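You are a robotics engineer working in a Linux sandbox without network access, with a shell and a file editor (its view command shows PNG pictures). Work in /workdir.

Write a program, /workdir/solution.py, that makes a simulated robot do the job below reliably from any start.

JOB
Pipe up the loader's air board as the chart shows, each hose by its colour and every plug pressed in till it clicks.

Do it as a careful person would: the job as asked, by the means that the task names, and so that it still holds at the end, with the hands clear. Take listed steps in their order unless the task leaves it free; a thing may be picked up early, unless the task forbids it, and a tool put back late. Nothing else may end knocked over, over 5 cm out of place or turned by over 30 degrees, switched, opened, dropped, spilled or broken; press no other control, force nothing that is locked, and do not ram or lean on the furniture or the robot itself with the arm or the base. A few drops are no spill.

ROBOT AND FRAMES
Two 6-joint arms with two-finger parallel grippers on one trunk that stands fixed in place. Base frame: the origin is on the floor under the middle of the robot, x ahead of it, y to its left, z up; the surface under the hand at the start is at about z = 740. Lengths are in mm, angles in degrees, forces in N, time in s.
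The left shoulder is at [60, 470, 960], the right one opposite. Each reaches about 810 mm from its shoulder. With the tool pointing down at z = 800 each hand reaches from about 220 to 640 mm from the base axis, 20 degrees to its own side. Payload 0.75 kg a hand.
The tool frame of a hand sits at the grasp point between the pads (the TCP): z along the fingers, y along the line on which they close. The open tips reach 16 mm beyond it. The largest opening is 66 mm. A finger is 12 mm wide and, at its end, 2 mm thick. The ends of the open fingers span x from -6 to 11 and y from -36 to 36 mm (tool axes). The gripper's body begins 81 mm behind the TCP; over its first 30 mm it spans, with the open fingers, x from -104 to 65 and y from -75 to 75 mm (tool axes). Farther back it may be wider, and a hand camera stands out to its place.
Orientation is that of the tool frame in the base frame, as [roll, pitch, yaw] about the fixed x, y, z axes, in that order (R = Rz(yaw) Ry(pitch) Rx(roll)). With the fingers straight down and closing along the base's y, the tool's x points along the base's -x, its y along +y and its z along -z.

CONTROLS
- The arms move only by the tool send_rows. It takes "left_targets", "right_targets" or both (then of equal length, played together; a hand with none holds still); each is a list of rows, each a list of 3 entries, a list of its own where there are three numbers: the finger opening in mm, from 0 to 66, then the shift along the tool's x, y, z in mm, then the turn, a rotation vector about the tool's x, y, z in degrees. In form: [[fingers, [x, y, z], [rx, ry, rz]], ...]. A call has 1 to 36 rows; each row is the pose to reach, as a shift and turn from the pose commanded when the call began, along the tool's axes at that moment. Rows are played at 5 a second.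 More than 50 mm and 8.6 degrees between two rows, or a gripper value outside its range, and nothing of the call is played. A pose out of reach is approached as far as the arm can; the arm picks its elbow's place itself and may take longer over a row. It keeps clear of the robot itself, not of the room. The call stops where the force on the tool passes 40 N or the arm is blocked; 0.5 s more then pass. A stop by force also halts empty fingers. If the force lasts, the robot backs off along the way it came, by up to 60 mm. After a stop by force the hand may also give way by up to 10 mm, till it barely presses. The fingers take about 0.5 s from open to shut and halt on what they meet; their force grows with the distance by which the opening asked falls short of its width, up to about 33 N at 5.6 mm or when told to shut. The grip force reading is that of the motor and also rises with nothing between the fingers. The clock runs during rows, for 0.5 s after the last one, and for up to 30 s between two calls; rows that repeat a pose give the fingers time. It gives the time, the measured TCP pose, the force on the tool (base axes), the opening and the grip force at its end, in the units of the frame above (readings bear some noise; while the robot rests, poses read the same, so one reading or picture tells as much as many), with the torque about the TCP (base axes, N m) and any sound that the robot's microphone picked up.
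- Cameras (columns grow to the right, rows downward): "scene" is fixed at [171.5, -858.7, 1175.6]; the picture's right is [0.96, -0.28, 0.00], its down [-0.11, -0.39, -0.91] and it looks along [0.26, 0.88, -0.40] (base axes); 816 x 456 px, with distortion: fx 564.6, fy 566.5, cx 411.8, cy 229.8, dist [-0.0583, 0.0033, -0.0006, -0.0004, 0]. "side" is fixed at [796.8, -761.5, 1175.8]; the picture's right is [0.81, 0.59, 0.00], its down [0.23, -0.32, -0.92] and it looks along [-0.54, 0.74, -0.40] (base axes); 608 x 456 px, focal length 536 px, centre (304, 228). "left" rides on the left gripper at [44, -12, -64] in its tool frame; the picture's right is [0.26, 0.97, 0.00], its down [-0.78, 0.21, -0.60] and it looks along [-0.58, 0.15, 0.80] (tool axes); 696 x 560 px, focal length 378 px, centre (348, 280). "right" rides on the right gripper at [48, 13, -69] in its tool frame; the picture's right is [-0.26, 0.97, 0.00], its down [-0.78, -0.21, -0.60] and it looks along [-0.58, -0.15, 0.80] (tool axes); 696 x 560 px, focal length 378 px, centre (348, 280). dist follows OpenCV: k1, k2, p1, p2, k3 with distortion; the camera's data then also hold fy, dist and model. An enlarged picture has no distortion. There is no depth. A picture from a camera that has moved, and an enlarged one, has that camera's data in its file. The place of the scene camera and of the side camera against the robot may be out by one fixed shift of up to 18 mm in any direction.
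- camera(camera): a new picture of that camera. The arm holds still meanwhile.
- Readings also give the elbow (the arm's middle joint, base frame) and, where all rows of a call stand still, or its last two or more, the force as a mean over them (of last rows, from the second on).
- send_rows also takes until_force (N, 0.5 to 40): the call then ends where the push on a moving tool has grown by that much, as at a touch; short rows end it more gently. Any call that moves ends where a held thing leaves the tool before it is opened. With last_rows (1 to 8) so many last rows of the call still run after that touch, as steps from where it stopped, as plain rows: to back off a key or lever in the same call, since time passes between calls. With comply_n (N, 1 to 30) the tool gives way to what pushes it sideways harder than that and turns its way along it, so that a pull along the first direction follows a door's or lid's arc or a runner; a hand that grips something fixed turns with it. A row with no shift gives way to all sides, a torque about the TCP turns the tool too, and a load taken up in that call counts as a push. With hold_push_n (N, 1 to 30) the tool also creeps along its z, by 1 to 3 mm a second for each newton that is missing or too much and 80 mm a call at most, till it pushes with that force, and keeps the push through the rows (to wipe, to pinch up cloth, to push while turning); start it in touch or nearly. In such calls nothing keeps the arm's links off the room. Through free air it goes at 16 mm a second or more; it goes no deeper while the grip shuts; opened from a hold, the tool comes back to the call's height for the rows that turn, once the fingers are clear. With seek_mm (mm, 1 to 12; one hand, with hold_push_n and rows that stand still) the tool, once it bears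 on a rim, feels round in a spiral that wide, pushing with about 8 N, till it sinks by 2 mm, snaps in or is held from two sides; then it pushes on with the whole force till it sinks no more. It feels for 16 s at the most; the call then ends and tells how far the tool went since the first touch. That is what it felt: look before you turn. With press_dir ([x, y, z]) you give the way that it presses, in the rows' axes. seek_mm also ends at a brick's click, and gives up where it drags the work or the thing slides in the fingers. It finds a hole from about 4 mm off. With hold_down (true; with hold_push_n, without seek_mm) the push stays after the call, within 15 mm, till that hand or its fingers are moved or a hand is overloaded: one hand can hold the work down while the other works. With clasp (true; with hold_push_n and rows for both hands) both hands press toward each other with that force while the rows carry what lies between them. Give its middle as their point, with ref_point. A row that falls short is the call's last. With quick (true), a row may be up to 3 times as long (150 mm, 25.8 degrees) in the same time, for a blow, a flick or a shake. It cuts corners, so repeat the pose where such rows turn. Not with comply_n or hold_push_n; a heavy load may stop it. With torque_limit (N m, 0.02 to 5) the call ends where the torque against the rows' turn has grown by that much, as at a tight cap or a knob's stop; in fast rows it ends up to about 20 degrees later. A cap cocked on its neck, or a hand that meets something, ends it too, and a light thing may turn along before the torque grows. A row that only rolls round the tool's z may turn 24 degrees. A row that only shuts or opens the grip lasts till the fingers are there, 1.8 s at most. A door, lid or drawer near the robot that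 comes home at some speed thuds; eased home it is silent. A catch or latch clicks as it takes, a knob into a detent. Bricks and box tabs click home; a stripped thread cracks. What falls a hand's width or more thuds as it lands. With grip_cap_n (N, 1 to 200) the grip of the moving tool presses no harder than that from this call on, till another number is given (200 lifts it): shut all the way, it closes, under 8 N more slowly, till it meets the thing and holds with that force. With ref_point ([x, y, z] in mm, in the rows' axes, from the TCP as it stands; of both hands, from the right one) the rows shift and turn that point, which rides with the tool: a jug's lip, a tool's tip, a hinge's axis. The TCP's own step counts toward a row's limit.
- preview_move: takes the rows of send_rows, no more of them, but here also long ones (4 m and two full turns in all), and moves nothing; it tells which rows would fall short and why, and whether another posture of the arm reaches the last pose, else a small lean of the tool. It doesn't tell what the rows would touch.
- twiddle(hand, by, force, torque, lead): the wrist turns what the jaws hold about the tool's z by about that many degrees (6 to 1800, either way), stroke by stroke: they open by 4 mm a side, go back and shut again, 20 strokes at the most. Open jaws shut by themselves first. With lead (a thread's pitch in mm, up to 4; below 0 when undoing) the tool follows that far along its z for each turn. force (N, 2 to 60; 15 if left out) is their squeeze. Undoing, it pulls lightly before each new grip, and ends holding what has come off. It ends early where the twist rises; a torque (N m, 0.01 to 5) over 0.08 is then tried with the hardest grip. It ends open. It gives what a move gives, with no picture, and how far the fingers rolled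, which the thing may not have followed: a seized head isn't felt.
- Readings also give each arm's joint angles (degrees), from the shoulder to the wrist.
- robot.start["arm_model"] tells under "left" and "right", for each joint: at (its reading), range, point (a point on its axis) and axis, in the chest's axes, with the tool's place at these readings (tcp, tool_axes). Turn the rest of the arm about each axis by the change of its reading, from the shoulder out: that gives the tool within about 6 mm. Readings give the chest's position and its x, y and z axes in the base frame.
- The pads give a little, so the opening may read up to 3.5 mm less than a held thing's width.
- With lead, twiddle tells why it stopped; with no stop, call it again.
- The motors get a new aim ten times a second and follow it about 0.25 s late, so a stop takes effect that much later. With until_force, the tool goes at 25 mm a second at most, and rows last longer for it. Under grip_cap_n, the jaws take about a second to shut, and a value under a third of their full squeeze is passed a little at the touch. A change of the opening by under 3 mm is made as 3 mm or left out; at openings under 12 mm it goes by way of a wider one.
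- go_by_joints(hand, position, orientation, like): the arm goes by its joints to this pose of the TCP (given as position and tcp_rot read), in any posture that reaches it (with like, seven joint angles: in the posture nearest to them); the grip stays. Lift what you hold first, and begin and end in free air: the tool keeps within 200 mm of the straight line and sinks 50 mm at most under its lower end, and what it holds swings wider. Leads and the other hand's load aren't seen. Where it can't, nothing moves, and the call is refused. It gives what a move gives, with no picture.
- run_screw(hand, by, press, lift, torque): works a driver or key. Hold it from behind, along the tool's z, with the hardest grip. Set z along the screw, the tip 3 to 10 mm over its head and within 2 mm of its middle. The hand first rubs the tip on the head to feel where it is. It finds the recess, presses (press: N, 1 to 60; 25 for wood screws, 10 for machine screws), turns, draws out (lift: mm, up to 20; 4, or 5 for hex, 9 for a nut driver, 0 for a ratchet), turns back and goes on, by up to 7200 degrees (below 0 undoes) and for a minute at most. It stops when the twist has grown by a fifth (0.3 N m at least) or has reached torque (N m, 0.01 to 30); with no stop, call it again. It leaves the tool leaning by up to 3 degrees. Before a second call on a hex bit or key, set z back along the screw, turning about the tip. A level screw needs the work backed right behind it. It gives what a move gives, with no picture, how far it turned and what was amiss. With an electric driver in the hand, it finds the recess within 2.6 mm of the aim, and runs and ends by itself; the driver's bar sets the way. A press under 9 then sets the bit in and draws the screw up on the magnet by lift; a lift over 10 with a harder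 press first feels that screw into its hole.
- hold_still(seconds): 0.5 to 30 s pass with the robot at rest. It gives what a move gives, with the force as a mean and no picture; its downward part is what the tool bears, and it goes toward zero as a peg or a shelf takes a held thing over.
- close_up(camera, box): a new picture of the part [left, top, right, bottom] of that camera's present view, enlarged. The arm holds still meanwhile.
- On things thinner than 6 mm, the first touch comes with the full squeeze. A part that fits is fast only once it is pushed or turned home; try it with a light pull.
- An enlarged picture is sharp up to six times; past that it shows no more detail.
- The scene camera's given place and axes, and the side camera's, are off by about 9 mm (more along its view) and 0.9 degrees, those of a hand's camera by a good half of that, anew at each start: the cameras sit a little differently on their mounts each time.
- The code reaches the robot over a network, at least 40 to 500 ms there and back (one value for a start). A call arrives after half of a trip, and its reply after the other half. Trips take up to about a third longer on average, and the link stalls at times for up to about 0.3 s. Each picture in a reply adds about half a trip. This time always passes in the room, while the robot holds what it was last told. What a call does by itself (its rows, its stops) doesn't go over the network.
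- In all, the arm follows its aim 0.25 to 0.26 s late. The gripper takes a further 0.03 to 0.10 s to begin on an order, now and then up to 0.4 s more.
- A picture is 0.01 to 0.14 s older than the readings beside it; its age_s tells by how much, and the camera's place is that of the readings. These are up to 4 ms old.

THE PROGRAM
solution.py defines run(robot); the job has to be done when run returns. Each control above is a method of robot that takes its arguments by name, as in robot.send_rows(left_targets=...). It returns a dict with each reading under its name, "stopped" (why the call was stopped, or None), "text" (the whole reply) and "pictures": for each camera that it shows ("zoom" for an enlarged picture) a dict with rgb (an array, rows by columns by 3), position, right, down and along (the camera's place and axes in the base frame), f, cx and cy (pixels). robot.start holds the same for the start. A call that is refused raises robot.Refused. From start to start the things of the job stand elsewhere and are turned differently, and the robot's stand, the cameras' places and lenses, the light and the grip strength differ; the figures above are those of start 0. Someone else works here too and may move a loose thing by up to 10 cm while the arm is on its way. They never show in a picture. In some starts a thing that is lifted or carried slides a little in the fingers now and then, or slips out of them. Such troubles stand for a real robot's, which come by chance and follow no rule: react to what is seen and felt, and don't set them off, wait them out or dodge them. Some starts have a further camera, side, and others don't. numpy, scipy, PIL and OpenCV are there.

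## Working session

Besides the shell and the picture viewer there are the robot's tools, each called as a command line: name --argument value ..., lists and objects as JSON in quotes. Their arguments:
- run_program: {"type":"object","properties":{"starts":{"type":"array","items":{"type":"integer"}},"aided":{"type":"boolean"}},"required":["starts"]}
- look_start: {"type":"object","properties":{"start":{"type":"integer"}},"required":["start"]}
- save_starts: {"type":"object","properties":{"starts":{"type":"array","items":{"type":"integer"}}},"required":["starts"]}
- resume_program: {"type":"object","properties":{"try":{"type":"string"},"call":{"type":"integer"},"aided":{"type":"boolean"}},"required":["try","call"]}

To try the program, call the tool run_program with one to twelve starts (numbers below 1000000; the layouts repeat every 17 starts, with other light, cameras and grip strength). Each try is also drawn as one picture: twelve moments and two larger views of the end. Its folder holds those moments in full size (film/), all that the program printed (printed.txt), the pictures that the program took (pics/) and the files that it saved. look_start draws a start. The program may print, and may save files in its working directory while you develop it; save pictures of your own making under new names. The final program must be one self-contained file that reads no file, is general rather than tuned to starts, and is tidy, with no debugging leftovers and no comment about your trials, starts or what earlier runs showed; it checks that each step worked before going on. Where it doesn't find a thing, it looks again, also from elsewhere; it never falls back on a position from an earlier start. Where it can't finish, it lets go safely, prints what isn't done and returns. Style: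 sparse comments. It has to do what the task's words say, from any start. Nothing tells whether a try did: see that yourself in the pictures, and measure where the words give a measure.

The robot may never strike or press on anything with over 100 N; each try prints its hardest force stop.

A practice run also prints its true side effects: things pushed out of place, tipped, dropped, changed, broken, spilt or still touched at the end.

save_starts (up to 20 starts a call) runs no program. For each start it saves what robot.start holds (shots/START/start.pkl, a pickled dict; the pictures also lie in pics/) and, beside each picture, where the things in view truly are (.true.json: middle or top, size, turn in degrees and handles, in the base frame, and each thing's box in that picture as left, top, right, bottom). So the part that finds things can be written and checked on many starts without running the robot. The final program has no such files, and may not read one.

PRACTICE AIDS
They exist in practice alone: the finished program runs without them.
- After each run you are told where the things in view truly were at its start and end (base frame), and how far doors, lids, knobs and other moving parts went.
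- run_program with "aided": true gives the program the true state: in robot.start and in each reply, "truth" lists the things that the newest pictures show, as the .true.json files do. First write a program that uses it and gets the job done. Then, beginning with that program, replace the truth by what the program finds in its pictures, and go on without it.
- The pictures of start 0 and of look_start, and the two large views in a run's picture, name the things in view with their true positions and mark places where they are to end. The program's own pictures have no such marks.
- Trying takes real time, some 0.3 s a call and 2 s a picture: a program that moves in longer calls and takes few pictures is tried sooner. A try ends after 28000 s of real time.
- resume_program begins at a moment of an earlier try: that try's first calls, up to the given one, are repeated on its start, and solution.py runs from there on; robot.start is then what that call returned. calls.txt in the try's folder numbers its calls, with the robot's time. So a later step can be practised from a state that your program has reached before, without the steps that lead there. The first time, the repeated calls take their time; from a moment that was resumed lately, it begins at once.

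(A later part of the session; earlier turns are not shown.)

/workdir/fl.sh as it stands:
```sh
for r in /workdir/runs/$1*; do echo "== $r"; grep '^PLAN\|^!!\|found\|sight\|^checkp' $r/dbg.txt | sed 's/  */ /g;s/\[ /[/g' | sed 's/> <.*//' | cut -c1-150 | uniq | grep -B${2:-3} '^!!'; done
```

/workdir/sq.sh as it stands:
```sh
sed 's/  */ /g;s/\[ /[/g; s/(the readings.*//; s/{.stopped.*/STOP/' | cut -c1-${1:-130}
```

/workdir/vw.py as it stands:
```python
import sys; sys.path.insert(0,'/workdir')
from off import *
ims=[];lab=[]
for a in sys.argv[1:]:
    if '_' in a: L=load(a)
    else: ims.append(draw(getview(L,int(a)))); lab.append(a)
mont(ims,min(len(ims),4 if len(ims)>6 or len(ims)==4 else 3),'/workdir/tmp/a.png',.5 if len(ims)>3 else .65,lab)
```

View /workdir/tmp/a.png

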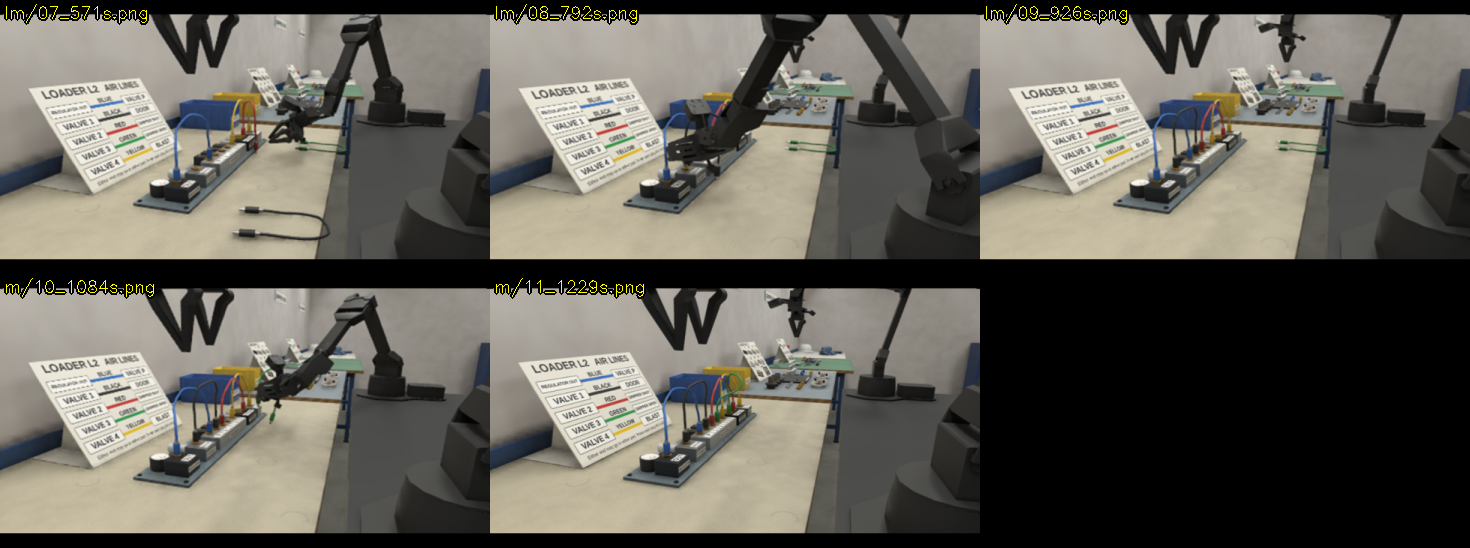

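run_program --starts '[23,24,25,30,31,32,33,34]'

```text
start 23: the program ran to its end; ended at 1201 s after 581 calls; force stops 0; side effects: none; picture: runs/024_start23/film.png
truly, at the start (base frame, mm): blue air hose middle [258.0, 136.0, 744.0]; blue hose plug middle [361.0, 161.0, 747.0], turned -103.0 degrees; blue hose plug middle [339.0, 67.0, 747.0], turned -103.0 degrees; black air hose middle [378.0, 345.0, 744.0]; black hose plug middle [484.0, 334.0, 747.0], turned -123.0 degrees; black hose plug middle [432.0, 253.0, 747.0], turned -123.0 degrees; red air hose middle [238.0, -201.0, 744.0]; red hose plug middle [317.0, -130.0, 747.0], turned -75.0 degrees; red hose plug middle [342.0, -223.0, 747.0], turned -75.0 degrees; green air hose middle [324.0, -398.0, 744.0]; green hose plug middle [427.0, -372.0, 747.0], turned -103.0 degrees; green hose plug middle [406.0, -466.0, 747.0], turned -102.0 degrees; yellow air hose middle [307.0, -86.0, 747.0]; yellow hose plug middle [408.0, -43.0, 747.0], turned -102.0 degrees; yellow hose plug middle [389.0, -136.0, 747.0], turned -101.0 degrees; hose chart middle [757.0, 63.0, 873.0], turned -81.0 degrees
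truly, at the end (base frame, mm): blue air hose middle [535.0, 133.0, 887.0]; blue hose plug middle [535.0, 220.0, 804.0], turned 126.0 degrees; blue hose plug middle [535.0, 41.0, 804.0], turned 115.0 degrees; black air hose middle [537.0, 60.0, 896.0]; black hose plug middle [535.0, -4.0, 804.0], turned 63.0 degrees; black hose plug middle [535.0, 125.0, 804.0], turned 42.0 degrees; red air hose middle [531.0, -153.0, 886.0]; red hose plug middle [535.0, -254.0, 804.0], turned 114.0 degrees; red hose plug middle [535.0, -50.0, 804.0], turned 114.0 degrees; green air hose middle [537.0, -152.0, 897.0]; green hose plug middle [535.0, -210.0, 804.0], turned 76.0 degrees; green hose plug middle [535.0, -95.0, 804.0], turned 69.0 degrees; yellow air hose middle [537.0, -225.0, 886.0]; yellow hose plug middle [535.0, -329.0, 804.0], turned 125.0 degrees; yellow hose plug middle [535.0, -140.0, 804.0], turned 128.0 degrees
open: []

start 24: the program ran to its end; ended at 973 s after 535 calls; force stops 0; side effects: none; picture: runs/024_start24/film.png
truly, at the start (base frame, mm): blue air hose middle [305.0, 213.0, 744.0]; blue hose plug middle [411.0, 215.0, 747.0], turned -116.0 degrees; blue hose plug middle [369.0, 128.0, 747.0], turned -116.0 degrees; black air hose middle [357.0, 424.0, 744.0]; black hose plug middle [462.0, 422.0, 747.0], turned -118.0 degrees; black hose plug middle [418.0, 338.0, 747.0], turned -118.0 degrees; red air hose middle [279.0, -99.0, 744.0]; red hose plug middle [385.0, -94.0, 747.0], turned -114.0 degrees; red hose plug middle [346.0, -181.0, 747.0], turned -114.0 degrees; green air hose middle [248.0, -233.0, 744.0]; green hose plug middle [353.0, -243.0, 747.0], turned -122.0 degrees; green hose plug middle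 [303.0, -324.0, 747.0], turned -122.0 degrees; yellow air hose middle [321.0, 18.0, 744.0]; yellow hose plug middle [407.0, 80.0, 747.0], turned -81.0 degrees; yellow hose plug middle [422.0, -15.0, 747.0], turned -81.0 degrees
truly, at the end (base frame, mm): blue air hose middle [538.0, 178.0, 891.0]; blue hose plug middle [535.0, 90.0, 804.0], turned 68.0 degrees; blue hose plug middle [535.0, 270.0, 804.0], turned 46.0 degrees; black air hose middle [537.0, 110.0, 896.0]; black hose plug middle [535.0, 45.0, 804.0], turned 70.0 degrees; black hose plug middle [535.0, 175.0, 804.0], turned 66.0 degrees; red air hose middle [540.0, -102.0, 886.0]; red hose plug middle [535.0, -204.0, 804.0], turned 114.0 degrees; red hose plug middle [535.0, 0.0, 804.0], turned 113.0 degrees; green air hose middle [536.0, -102.0, 897.0]; green hose plug middle [535.0, -160.0, 804.0], turned 89.0 degrees; green hose plug middle [535.0, -45.0, 804.0], turned 102.0 degrees; yellow air hose middle [541.0, -187.0, 889.0]; yellow hose plug middle [535.0, -280.0, 804.0], turned 59.0 degrees; yellow hose plug middle [535.0, -91.0, 804.0], turned 35.0 degrees
open: []

start 25: the program ran to its end; ended at 1631 s after 682 calls; force stops 0; side effects: none; picture: runs/024_start25/film.png
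truly, at the start (base frame, mm): blue air hose middle [255.0, 38.0, 745.0]; blue hose plug middle [353.0, 76.0, 747.0], turned -95.0 degrees; blue hose plug middle [345.0, -15.0, 748.0], turned -93.0 degrees; black air hose middle [317.0, 130.0, 744.0]; black hose plug middle [392.0, 197.0, 747.0], turned -70.0 degrees; black hose plug middle [425.0, 107.0, 747.0], turned -70.0 degrees; red air hose middle [243.0, -218.0, 744.0]; red hose plug middle [323.0, -148.0, 747.0], turned -76.0 degrees; red hose plug middle [347.0, -241.0, 747.0], turned -76.0 degrees; green air hose middle [329.0, -411.0, 744.0]; green hose plug middle [429.0, -377.0, 747.0], turned -98.0 degrees; green hose plug middle [416.0, -472.0, 747.0], turned -98.0 degrees; yellow air hose middle [342.0, -47.0, 744.0]; yellow hose plug middle [438.0, -1.0, 747.0], turned -91.0 degrees; yellow hose plug middle [436.0, -97.0, 747.0], turned -91.0 degrees
truly, at the end (base frame, mm): blue air hose middle [545.0, 132.0, 890.0]; blue hose plug middle [535.0, 41.0, 804.0], turned 139.0 degrees; blue hose plug middle [535.0, 220.0, 804.0], turned 107.0 degrees; black air hose middle [528.0, 74.0, 885.0]; black hose plug middle [535.0, 125.0, 804.0], turned 121.0 degrees; black hose plug middle [535.0, -4.0, 804.0], turned 98.0 degrees; red air hose middle [538.0, -156.0, 883.0]; red hose plug middle [535.0, -51.0, 804.0], turned 72.0 degrees; red hose plug middle [535.0, -255.0, 804.0], turned 72.0 degrees; green air hose middle [527.0, -152.0, 897.0]; green hose plug middle [534.0, -210.0, 804.0], turned 113.0 degrees; green hose plug middle [535.0, -95.0, 804.0], turned 110.0 degrees; yellow air hose middle [546.0, -236.0, 888.0]; yellow hose plug middle [535.0, -329.0, 804.0], turned 78.0 degrees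; yellow hose plug middle [535.0, -140.0, 804.0], turned 55.0 degrees
Setback: the blue plug is not where it was.
Setback: the blue plug is not where it was.
Setback: the blue plug is not where it was.
Setback: the blue plug is not where it was.
Setback: the blue plug is not where it was.
Setback: a move was stopped.
Setback: a move was stopped.
open: []

start 30: the program ran to its end; ended at 970 s after 478 calls; force stops 0; side effects: none; picture: runs/024_start30/film.png
truly, at the start (base frame, mm): blue air hose middle [301.0, 6.0, 744.0]; blue hose plug middle [388.0, 67.0, 747.0], turned -82.0 degrees; blue hose plug middle [401.0, -28.0, 747.0], turned -82.0 degrees; black air hose middle [316.0, 237.0, 744.0]; black hose plug middle [421.0, 251.0, 747.0], turned -110.0 degrees; black hose plug middle [389.0, 160.0, 747.0], turned -110.0 degrees; red air hose middle [331.0, -268.0, 744.0]; red hose plug middle [432.0, -237.0, 747.0], turned -100.0 degrees; red hose plug middle [416.0, -332.0, 747.0], turned -100.0 degrees; green air hose middle [287.0, -493.0, 744.0]; green hose plug middle [386.0, -456.0, 747.0], turned -96.0 degrees; green hose plug middle [375.0, -551.0, 747.0], turned -96.0 degrees; yellow air hose middle [291.0, -118.0, 744.0]; yellow hose plug middle [394.0, -93.0, 747.0], turned -103.0 degrees; yellow hose plug middle [372.0, -187.0, 747.0], turned -103.0 degrees
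truly, at the end (base frame, mm): blue air hose middle [537.0, 28.0, 891.0]; blue hose plug middle [535.0, -60.0, 804.0], turned 56.0 degrees; blue hose plug middle [535.0, 120.0, 804.0], turned 63.0 degrees; black air hose middle [538.0, -40.0, 896.0]; black hose plug middle [535.0, -105.0, 804.0], turned 73.0 degrees; black hose plug middle [535.0, 25.0, 804.0], turned 66.0 degrees; red air hose middle [532.0, -255.0, 882.0]; red hose plug middle [535.0, -150.0, 804.0], turned 71.0 degrees; red hose plug middle [535.0, -355.0, 804.0], turned 69.0 degrees; green air hose middle [287.0, -493.0, 744.0]; green hose plug middle [386.0, -456.0, 747.0], turned -96.0 degrees; green hose plug middle [375.0, -551.0, 747.0], turned -96.0 degrees; yellow air hose middle [540.0, -335.0, 889.0]; yellow hose plug middle [535.0, -429.0, 804.0], turned 56.0 degrees; yellow hose plug middle [535.0, -240.0, 804.0], turned 50.0 degrees
Setback: a move was stopped.
Setback: a move was stopped.
Setback: no loose plug is found that can be gripped.
open: ['green']

start 31: the program ran to its end; ended at 1129 s after 520 calls; force stops 0; side effects: none; picture: runs/024_start31/film.png
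truly, at the start (base frame, mm): blue air hose middle [308.0, -46.0, 746.0]; blue hose plug middle [361.0, 43.0, 747.0], turned -59.0 degrees; blue hose plug middle [415.0, -32.0, 748.0], turned -57.0 degrees; black air hose middle [278.0, 256.0, 744.0]; black hose plug middle [354.0, 330.0, 747.0], turned -73.0 degrees; black hose plug middle [383.0, 238.0, 747.0], turned -73.0 degrees; red air hose middle [304.0, -185.0, 744.0]; red hose plug middle [408.0, -169.0, 747.0], turned -108.0 degrees; red hose plug middle [378.0, -260.0, 747.0], turned -108.0 degrees; green air hose middle [334.0, -387.0, 744.0]; green hose plug middle [433.0, -351.0, 747.0], turned -97.0 degrees; green hose plug middle [421.0, -446.0, 747.0], turned -97.0 degrees; yellow air hose middle [317.0, -46.0, 746.0]; yellow hose plug middle [419.0, -9.0, 748.0], turned -96.0 degrees; yellow hose plug middle [403.0, -104.0, 747.0], turned -96.0 degrees
truly, at the end (base frame, mm): blue air hose middle [536.0, 132.0, 888.0]; blue hose plug middle [535.0, 220.0, 804.0], turned 135.0 degrees; blue hose plug middle [535.0, 40.0, 804.0], turned 139.0 degrees; black air hose middle [538.0, 59.0, 896.0]; black hose plug middle [535.0, -5.0, 804.0], turned 55.0 degrees; black hose plug middle [535.0, 125.0, 804.0], turned 55.0 degrees; red air hose middle [537.0, -150.0, 886.0]; red hose plug middle [535.0, -254.0, 804.0], turned 127.0 degrees; red hose plug middle [535.0, -50.0, 804.0], turned 116.0 degrees; green air hose middle [544.0, -151.0, 897.0]; green hose plug middle [535.0, -210.0, 804.0], turned 127.0 degrees; green hose plug middle [535.0, -95.0, 804.0], turned 116.0 degrees; yellow air hose middle [538.0, -233.0, 889.0]; yellow hose plug middle [535.0, -329.0, 804.0], turned 136.0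 degrees; yellow hose plug middle [535.0, -140.0, 804.0], turned 109.0 degrees
open: []

start 32: the program ran to its end; ended at 1225 s after 617 calls; force stops 0; side effects: none; picture: runs/024_start32/film.png
truly, at the start (base frame, mm): blue air hose middle [317.0, 91.0, 744.0]; blue hose plug middle [422.0, 104.0, 747.0], turned -110.0 degrees; blue hose plug middle [390.0, 14.0, 747.0], turned -110.0 degrees; black air hose middle [288.0, 249.0, 744.0]; black hose plug middle [393.0, 256.0, 747.0], turned -113.0 degrees; black hose plug middle [356.0, 168.0, 747.0], turned -113.0 degrees; red air hose middle [313.0, -233.0, 746.0]; red hose plug middle [411.0, -209.0, 747.0], turned -105.0 degrees; red hose plug middle [400.0, -291.0, 748.0], turned -97.0 degrees; green air hose middle [351.0, -293.0, 744.0]; green hose plug middle [456.0, -284.0, 747.0], turned -112.0 degrees; green hose plug middle [420.0, -373.0, 747.0], turned -112.0 degrees; yellow air hose middle [347.0, -57.0, 744.0]; yellow hose plug middle [453.0, -56.0, 747.0], turned -116.0 degrees; yellow hose plug middle [410.0, -142.0, 747.0], turned -116.0 degrees
truly, at the end (base frame, mm): blue air hose middle [592.0, 77.0, 890.0]; blue hose plug middle [585.0, -10.0, 804.0], turned 49.0 degrees; blue hose plug middle [585.0, 169.0, 804.0], turned 54.0 degrees; black air hose middle [583.0, 10.0, 896.0]; black hose plug middle [585.0, -55.0, 804.0], turned 45.0 degrees; black hose plug middle [585.0, 75.0, 804.0], turned 52.0 degrees; red air hose middle [591.0, -201.0, 886.0]; red hose plug middle [585.0, -304.0, 804.0], turned 130.0 degrees; red hose plug middle [585.0, -101.0, 804.0], turned 109.0 degrees; green air hose middle [569.0, -214.0, 887.0]; green hose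 plug middle [585.0, -145.0, 804.0], turned 72.0 degrees; green hose plug middle [585.0, -260.0, 804.0], turned 45.0 degrees; yellow air hose middle [593.0, -285.0, 889.0]; yellow hose plug middle [585.0, -379.0, 804.0], turned 66.0 degrees; yellow hose plug middle [585.0, -190.0, 804.0], turned 55.0 degrees
Setback: the green plug is not where it was.
open: []

start 33: the program ran to its end; ended at 1875 s after 792 calls; force stops 2, the hardest at 40 N; side effects: none; picture: runs/024_start33/film.png
truly, at the start (base frame, mm): blue air hose middle [311.0, 18.0, 744.0]; blue hose plug middle [386.0, 94.0, 747.0], turned -72.0 degrees; blue hose plug middle [416.0, 3.0, 747.0], turned -71.0 degrees; black air hose middle [284.0, 181.0, 744.0]; black hose plug middle [365.0, 249.0, 747.0], turned -77.0 degrees; black hose plug middle [386.0, 155.0, 747.0], turned -77.0 degrees; red air hose middle [378.0, -281.0, 744.0]; red hose plug middle [452.0, -206.0, 747.0], turned -71.0 degrees; red hose plug middle [483.0, -296.0, 747.0], turned -71.0 degrees; green air hose middle [295.0, -455.0, 744.0]; green hose plug middle [364.0, -375.0, 747.0], turned -68.0 degrees; green hose plug middle [401.0, -463.0, 747.0], turned -68.0 degrees; yellow air hose middle [360.0, -140.0, 744.0]; yellow hose plug middle [424.0, -56.0, 747.0], turned -64.0 degrees; yellow hose plug middle [466.0, -142.0, 747.0], turned -64.0 degrees
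truly, at the end (base frame, mm): blue air hose middle [589.0, 78.0, 891.0]; blue hose plug middle [585.0, -10.0, 804.0], turned 49.0 degrees; blue hose plug middle [585.0, 169.0, 804.0], turned 45.0 degrees; black air hose middle [577.0, 131.0, 862.0]; black hose plug middle [585.0, 75.0, 804.0], turned 85.0 degrees; black hose plug middle [528.0, 117.0, 760.0], turned 94.0 degrees; red air hose middle [596.0, -201.0, 885.0]; red hose plug middle [585.0, -305.0, 804.0], turned 132.0 degrees; red hose plug middle [585.0, -100.0, 804.0], turned 110.0 degrees; green air hose middle [575.0, -210.0, 890.0]; green hose plug middle [585.0, -145.0, 804.0], turned 58.0 degrees; green hose plug middle [585.0, -260.0, 804.0], turned 50.0 degrees; yellow air hose middle [588.0, -284.0, 889.0]; yellow hose plug middle [585.0, -380.0, 804.0], turned 125.0 degrees; yellow hose plug middle [585.0, -190.0, 804.0], turned 122.0 degrees
Setback: a move was stopped.
Setback: the blue plug is not where it was.
Setback: the blue plug is not where it was.
Setback: the black plug is not where it was.
Setback: the black plug is not where it was.
open: ['black']

start 34: the program ran to its end; ended at 1034 s after 512 calls; force stops 0; side effects: none; picture: runs/024_start34/film.png
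truly, at the start (base frame, mm): blue air hose middle [335.0, 99.0, 744.0]; blue hose plug middle [431.0, 144.0, 747.0], turned -92.0 degrees; blue hose plug middle [428.0, 48.0, 747.0], turned -92.0 degrees; black air hose middle [330.0, 271.0, 744.0]; black hose plug middle [426.0, 318.0, 747.0], turned -91.0 degrees; black hose plug middle [424.0, 221.0, 747.0], turned -91.0 degrees; red air hose middle [249.0, -238.0, 744.0]; red hose plug middle [291.0, -141.0, 748.0], turned -51.0 degrees; red hose plug middle [352.0, -215.0, 747.0], turned -51.0 degrees; green air hose middle [334.0, -367.0, 744.0]; green hose plug middle [430.0, -323.0, 747.0], turned -92.0 degrees; green hose plug middle [426.0, -419.0, 747.0], turned -92.0 degrees; yellow air hose middle [344.0, -117.0, 744.0]; yellow hose plug middle [430.0, -105.0, 747.0], turned -94.0 degrees; yellow hose plug middle [424.0, -200.0, 747.0], turned -94.0 degrees
truly, at the end (base frame, mm): blue air hose middle [542.0, 127.0, 891.0]; blue hose plug middle [535.0, 40.0, 804.0], turned 51.0 degrees; blue hose plug middle [535.0, 219.0, 804.0], turned 55.0 degrees; black air hose middle [534.0, 60.0, 896.0]; black hose plug middle [535.0, -5.0, 804.0], turned 57.0 degrees; black hose plug middle [535.0, 125.0, 804.0], turned 55.0 degrees; red air hose middle [533.0, -153.0, 885.0]; red hose plug middle [535.0, -255.0, 804.0], turned 71.0 degrees; red hose plug middle [535.0, -50.0, 804.0], turned 89.0 degrees; green air hose middle [542.0, -152.0, 897.0]; green hose plug middle [535.0, -210.0, 804.0], turned 122.0 degrees; green hose plug middle [535.0, -95.0, 804.0], turned 122.0 degrees; yellow air hose middle [552.0, -246.0, 883.0]; yellow hose plug middle [535.0, -330.0, 804.0], turned 128.0 degrees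; yellow hose plug middle [535.0, -140.0, 804.0], turned 144.0 degrees
open: []
```

```bash
cd /workdir; cp -r src src_v2; sh fl.sh 024_start25 2 | cut -c1-110 | grep -v '^--'; sh fl.sh 024_start30 0 | cut -c1-100| grep -v '^--'; grep SURVEY runs/024_start30/dbg.txt | tail -3 | sh sq.sh 200; sh fl.sh 024_start32 2 | cut -c1-110
```

```text
== /workdir/runs/024_start25
 sight 30 <blue [-62.9 130.7 -25.4] [17 -25 -95] 0.66
 sight 31 <blue [-63.3 131.7 -25.4] [19 -24 -95] 0.62
!! FAILED the blue plug is not where it was
 sight 35 <blue [-63.6 131.2 -25.5] [17 -24 -96] 0.72
 sight 36 <blue [-63.7 131.7 -25.6] [19 -25 -95] 0.67
!! FAILED the blue plug is not where it was
 sight 40 <blue [-62.6 131.8 -25.6] [20 -24 -95] 0.72
 sight 41 <blue [-62.3 131.1 -25.6] [20 -24 -95] 0.66
!! FAILED the blue plug is not where it was
 sight 45 <blue [-63.3 130.9 -25.2] [22 -24 -95] 0.73
 sight 46 <blue [-63.3 130.8 -25.1] [22 -23 -95] 0.62
!! FAILED the blue plug is not where it was
 sight 50 <blue [-62. 131.6 -26.3] [20 -23 -95] 0.73
 sight 51 <blue [-62. 129.7 -26.4] [21 -23 -95] 0.62
!! FAILED the blue plug is not where it was
 sight 125 <black [-112.3 137.5 -44.3] [99 16 0] 0.91
 sight 126 <black [-112.4 139. -43.7] [99 16 0] 0.91
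!! stop stopped in row 10 (left hand): the held thing left the tool; the commanded pose is now the measured on
!! FAILED a move was stopped
 sight 130 <black [-136.9 248.5 -44.2] [92 38 0] 0.91
 sight 131 <black [-137.2 249.2 -43.6] [93 38 -1] 0.91
!! renew command
 sight 161 <green [-121.8 -421.5 -44.3] [99 -14 -1] 0.82
 sight 162 <green [-121.6 -420.9 -44. ] [99 -13 -1] 0.81
!! stop out of reach
!! FAILED a move was stopped
 found [<green [-130.8 -426.6 -44.7] [99 -11 -2] 0.75>, <green [-120.3 -328. -44.6] [100 -9 1] 0.71>]
PLAN right <green [-120.3 -328. -44.6] [100 -9 1] 0.71> cost 105 slant 55 port OPEN az 20 2 [57.6 -5.1 -81.6] 
!! renew command
== /workdir/runs/024_start30
!! stop stopped in row 7 (right hand): the held thing left the tool; the commanded pose is now the m
!! FAILED a move was stopped
!! renew command
!! stop out of reach
!! renew command
!! stop stopped in row 10 (right hand): the held thing left the tool; the commanded pose is now the 
!! FAILED a move was stopped
!! renew command
!! FAILED no loose plug is found that can be gripped
SURVEY right [(<green [-150.2 -303.2 -50.2] [99 -14 8] 0.85>, 150), (<green [-161.2 -403.5 -49.9] [99 -9 6] 0.78>, 150)]
SURVEY left [(<green [-150.2 -303.2 -50.2] [99 -14 8] 0.85>, 150), (<green [-161.2 -403.5 -49.9] [99 -9 6] 0.78>, 150)]
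SURVEY right [(<green [-150.2 -303.2 -50.2] [99 -14 8] 0.85>, 150), (<green [-161.2 -403.5 -49.9] [99 -9 6] 0.78>, 150)]
== /workdir/runs/024_start32
 sight 162 <green [-59.1 -206.4 -25.8] [18 22 -96] 0.46
 sight 163 <green [-60.5 -206.1 -25.5] [10 28 -95] 0.45
!! FAILED the green plug is not where it was
```

```bash
cd /workdir && sh fl.sh 024_start33 2 | cut -c1-150 | grep -v '^--'; grep -B3 'passed its limit' runs/024_start33/dbg.txt | grep -v '!!' | sh sq.sh 110;  grep -B12 'out of reach' runs/024_start25/dbg.txt | grep 'swing\|follow' | tail -2| sh sq.sh; grep -A2 '!! stop out of reach' runs/024_start25/dbg.txt runs/024_start30/dbg.txt -h | sh sq.sh 100; grep 'PLAN right <green' runs/024_start25/dbg.txt | head -1 | sh sq.sh 200
```

```text
== /workdir/runs/024_start33
 sight 106 <blue [1.6 270.1 25.4] [-5 -1 -100] 0.85
 sight 107 <blue [0.1 271.2 17.8] [2 -7 -100] 0.94
!! retry insertion
!! stop stopped in row 6 (left hand): the force on the tool passed its limit at 40 N (the readings are from after the stop); the
!! stop stopped in row 5 (left hand): the force on the tool passed its limit at 40 N (the readings are from after the stop); the
!! FAILED a move was stopped
 sight 111 <blue [-58.9 213.1 -25.6] [2 30 -95] 0.83
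 sight 112 <blue [-59.2 212. -24.9] [2 30 -95] 0.82
!! renew command
 sight 121 <blue [-20. 237.4 24.2] [48 5 -87] 0.79
 sight 122 <blue [-18.7 259.8 22.7] [46 0 -89] 0.53
!! retry insertion
 sight 123 <blue [-20.7 270. 50.9] [-70 -27 -67] 0.36
!! FAILED the blue plug is not where it was
PLAN left <blue [-164.3 280.1 -16.5] [1 8 -100] 0.86> cost 164 slant 55 port OUT az 0 2 [41.7 75.3 -50.8] [61.6 57.9 62.6 -44.1 98.4 128.4]
 sight 125 <blue [-152.7 294.2 -19.4] [7 25 -96] 0.26
!! FAILED the blue plug is not where it was
 sight 193 <black [-54.5 216.7 -30.1] [-45 -50 -74] 0.46
 sight 194 <black [-54.8 216.7 -30. ] [-44 -50 -74] 0.43
!! FAILED the black plug is not where it was
PLAN left <black [-54.3 217.6 -33. ] [-41 -49 -77] 0.85> cost 187 slant 90 port None az 0 2 [76. 28.4 -58.5] [56. 50.1 78.8 -64. 59.2 134.1]
 sight 213 <black [-54.2 218.3 -30.1] [-41 -47 -78] 0.41
!! FAILED the black plug is not where it was
 look 107 left met 0.55 [0. 0.1 0.1 0. 0. 0.1]
 sight 107 <blue [0.1 271.2 17.8] [2 -7 -100] 0.94> <blue [4.2 0.3 13.2] [80 0 61] 0.94>
 reply 888.9 STOP
 follow 888.9 7 [0 -1 1 -1 -1 1] [1 321 -34 434 85 -581] [-1.4 1.1 -26.8]
 reply 890.8 STOP
 follow 1396.8 2 [-1 -1 1 -1 1 1] [39 -5 -6 -285 55 389] [-0.5 4.4 -0.2]
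 follow 1398.8 3 [-1 1 1 1 -1 -1] [-41 4 -8 -618 22 572] [0.7 1.1 -0. ]
!! stop out of reach
 follow 1403.5 8 [-1 -1 -1 -1 1 1] [213 1003 140 197 -1067 -18] [-2.6 4.8 -49.9]
 follow 1407.1 11 [-1 -1 -1 -1 1 1] [27 -73 62 -143 44 246] [-4.6 1. 0.5]
--
!! stop out of reach
 swing left [42. 12.3 121.4 1.7 -17.5 1.2] [0.1 -1.1 0.4 -1.5 -0.6 1.7]
!! renew command
PLAN right <green [-121.7 -421.6 -44.4] [99 -15 2] 0.85> cost 220 slant 63 port OPEN az -35 2 [46.7 -6.9 -88.2] [4.1 8. 147. 66. -6.1 125.2]
```

```bash
cd /workdir && grep -B16 -A1 'sight 107' runs/024_start33/dbg.txt | grep 'press\|tip' | sh sq.sh | tr '\n' ';'; echo; grep -B50 'sight 107' runs/024_start33/dbg.txt | grep 'swing' | tail -1;  grep -B34 -A3 'sight 121' runs/024_start33/dbg.txt | grep 'press\|tip\|swing\|sight 12' | sh sq.sh | tr '\n' ';'; echo; grep -h -B1 '^SEATED' runs/02[034]*/dbg.txt | grep press | awk '{print $2}' | sort -n | uniq -c | tr '\n' ';'; python3 vw.py 024_start33 107 121 194 024_start32 163
```

```text
 tip [-1.6 -1.1 0.2] [-12.1 4.7 5.6]; tip [0.2 -0.1 -1.5] [-10.4 4.2 6.3]; press 3 [1.6 0.1 25.1] [4.8 -1.8 4.4]; press 6 [1.4 0.6 24.8] [3.9 -2.2 5.5]; press 9 [1.2 0.5 24.5] [5. -3. 6.1]; press 14 [-0.8 1.6 20.1] [10.2 -5.6 9.8]; press 19 [-0.4 1.4 18.8] [-9.8 5.7 21.9]; press 23 [0.1 1.4 17.9] [-6.2 3.4 23. ]; press 26 [0.2 1.3 17.5] [0.6 -0.7 27.9]; press 29 [-0.3 1.5 17.6] [4.5 -4.5 25.7]; press 32 [-0.7 1.6 17.1] [4.9 -0.8 28.3];
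   swing left [  29.4   13.7  113.3   98.3    9.3 -103.9] [ 0.1 -0.1  0.2  1.9  0.5 -1.7]
 tip [9.6 25.7 -5. ] [0.7 0.1 3.1]; tip [5.6 12.1 -3.1] [16.2 -3.2 -9.3]; tip [5.5 12.1 -4.2] [12.6 6.9 -10.6]; tip [5.6 12.1 -4.7] [8.8 13. -10.6]; sight 120 <blue [6.3 279.1 23.5] [11 6 -99] 0.69> <blue [2.7 0.3 11.4] [78 3 62] 0.69>; tip [9.3 10.7 -3.3] [11.3 16. -7.8]; sight 121 <blue [-20. 237.4 24.2] [48 5 -87] 0.79> <blue [3.5 0.1 10.2] [49 1 87] 0.79>; tip [-7. -31.3 0.6] [-2. 3.6 3.9];
     20 19;     84 23;     34 26;      2 29;      3 32;
```

View /workdir/tmp/a.png

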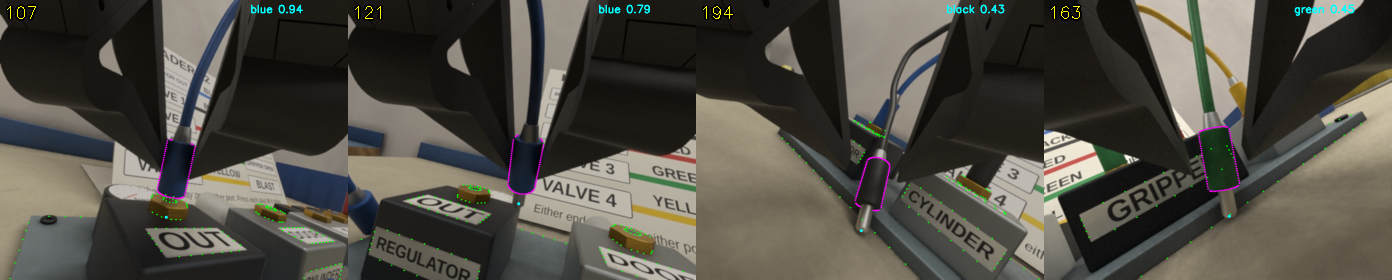

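```bash
cd /workdir && awk '/sight 112/{p=1} /sight 119/{exit} p' runs/024_start33/dbg.txt | grep -v sight | sh sq.sh 100; echo; awk '/^PLAN left <blue/{n++} n==1&&/swing left \[  29.4/{p=1} /press 3 /&&p{exit} p' runs/024_start33/dbg.txt | grep  'sight' | sed 's/> <.*//' | sh sq.sh 100
```

```text
 follow 934.3 8 [-1 -1 -1 1 1 -1] [-5 23 -21 62 5 -59] [0.1 0.5 -2.1]
 swing left [43.9 30.5 58.5 2.9 91.1 20.6] [-0. -0.5 1.1 -0.2 -0.6 0.3]
!! renew command
 renewed [-0.1 0.1 0.3 0.1 -0.1 0. ]
 swing left [38.7 21.4 73.2 2.9 85.5 36.6] [0.5 1.8 -0.6 -0.2 0.4 -0.1]
 swing left [48.7 17.6 108.8 -76.1 39.8 105.4] [0.1 0.7 0.4 0.5 -0.2 -0.4]
 follow 948.5 7 [-1 1 -1 -1 -1 1] [-11 117 -23 53 -34 -76] [-0.9 1.4 -10.6]
 follow 950.0 1 [1 -1 1 -1 1 1] [1 50 -28 -12 12 -15] [0.7 -0.4 -2.6]
 follow 952.8 7 [-1 1 -1 1 -1 -1] [27 105 64 -3 37 8] [-5.2 2.8 -13.3]
 follow 954.5 2 [-1 -1 -1 1 -1 -1] [0 31 18 25 -30 -19] [-1.8 0.5 -5. ]
 look 113 left met 0.58 [-0.1 0. -0.1 -0.2 0. 0. ]
 follow 957.9 7 [-1 1 -1 -1 -1 -1] [90 37 64 -37 -60 22] [-8.4 -7.4 -8.2]
 follow 959.8 3 [-1 -1 -1 1 1 -1] [104 45 11 90 -13 -28] [-7.6 -7.8 -6.9]
 follow 961.7 3 [-1 -1 -1 -1 1 1] [93 -3 -1 -1 -8 81] [-4.9 -8.8 0.3]
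 look 114 left met 0.44 [-0.1 0.1 -0.4 -0. -0.1 -0.1]
 tip [-3.9 -10. 12.5] [-4.6 -5.9 -8.5]
 follow 965.7 9 [-1 1 1 -1 -1 1] [95 0 81 -62 -16 70] [-8.1 -6.7 -4.5]
 follow 968.7 8 [-1 0 -1 1 1 -1] [95 39 23 -34 -21 86] [-6.6 -8.1 -5.4]
 follow 971.6 8 [-1 -1 -1 1 1 -1] [91 32 0 44 -20 18] [-5.9 -7.8 -4.3]
 look 115 left met 0.52 [-0. 0.2 -0.1 -0.1 -0. 0.1]
 tip [-7.6 -7.8 2.3] [-14.6 -6.1 -8.9]
 follow 975.3 8 [-1 1 -1 -1 -1 1] [100 -3 -33 48 -18 26] [-4.4 -10.4 1.4]
 follow 978.3 8 [-1 1 1 -1 1 -1] [91 0 -1 -41 -4 -38] [-4.5 -8.9 0.5]
 follow 981.1 7 [-1 0 0 1 1 1] [-237 58 26 -27 60 0] [10.4 25. -6.2]
 look 116 left met 0.59 [0.4 -0.6 -0.5 -0. 0. 0. ]
 tip [9.6 25.7 -5. ] [0.7 0.1 3.1]
 follow 987.1 19 [1 1 -1 1 1 -1] [-96 18 7 -50 73 13] [5.4 11.1 -0.5]
 follow 990.3 9 [1 -1 -1 1 -1 -1] [-92 14 -43 68 87 -86] [6.4 10.4 1.6]
 follow 993.4 9 [1 -1 1 -1 -1 1] [-84 -13 24 -45 98 -19] [4.8 10.8 2.2]
 look 117 left met 0.59 [-0. -0.2 0.4 -0.1 -0.1 0. ]
 tip [5.6 12.1 -3.1] [16.2 -3.2 -9.3]
 follow 997.5 9 [1 1 -1 1 1 -1] [-105 27 5 -15 48 -18] [5.3 11.6 -2.1]
 follow 1000.6 9 [1 -1 -1 1 -1 1] [-107 17 -2 31 51 -34] [5.4 11.8 -1.3]
 follow 1003.7 9 [1 -1 0 -1 -1 1] [-99 14 0 16 67 3] [5.3 11.5 -0.5]
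 look 118 left met 0.61 [0. -0.2 0.2 -0.1 -0. 0. ]
 tip [5.5 12.1 -4.2] [12.6 6.9 -10.6]
 follow 1007.7 9 [1 1 -1 1 1 -1] [-97 0 33 -94 76 28] [5.1 11.5 0.6]
 follow 1010.9 9 [1 0 -1 1 -1 -1] [-97 17 6 -56 77 -26] [5.5 11.2 -0.1]
 follow 1014.0 9 [1 -1 -1 1 -1 1] [-102 5 -16 72 61 -73] [5.5 11.5 0.3]
 look 119 left met 0.62 [-0. -0.4 -0.1 -0.1 -0. -0. ]

 sight 102 <blue [-37.3 269. 46.3] [-5 2 -100] 0.81
 sight 103 <blue [-1.3 271.6 34.8] [-3 0 -100] 0.77
 sight 104 <blue [-1.5 268. 28.8] [-4 0 -100] 0.84
 sight 105 <blue [-0. 269. 27.2] [-6 -1 -100] 0.83
 sight 106 <blue [1.6 270.1 25.4] [-5 -1 -100] 0.85
```

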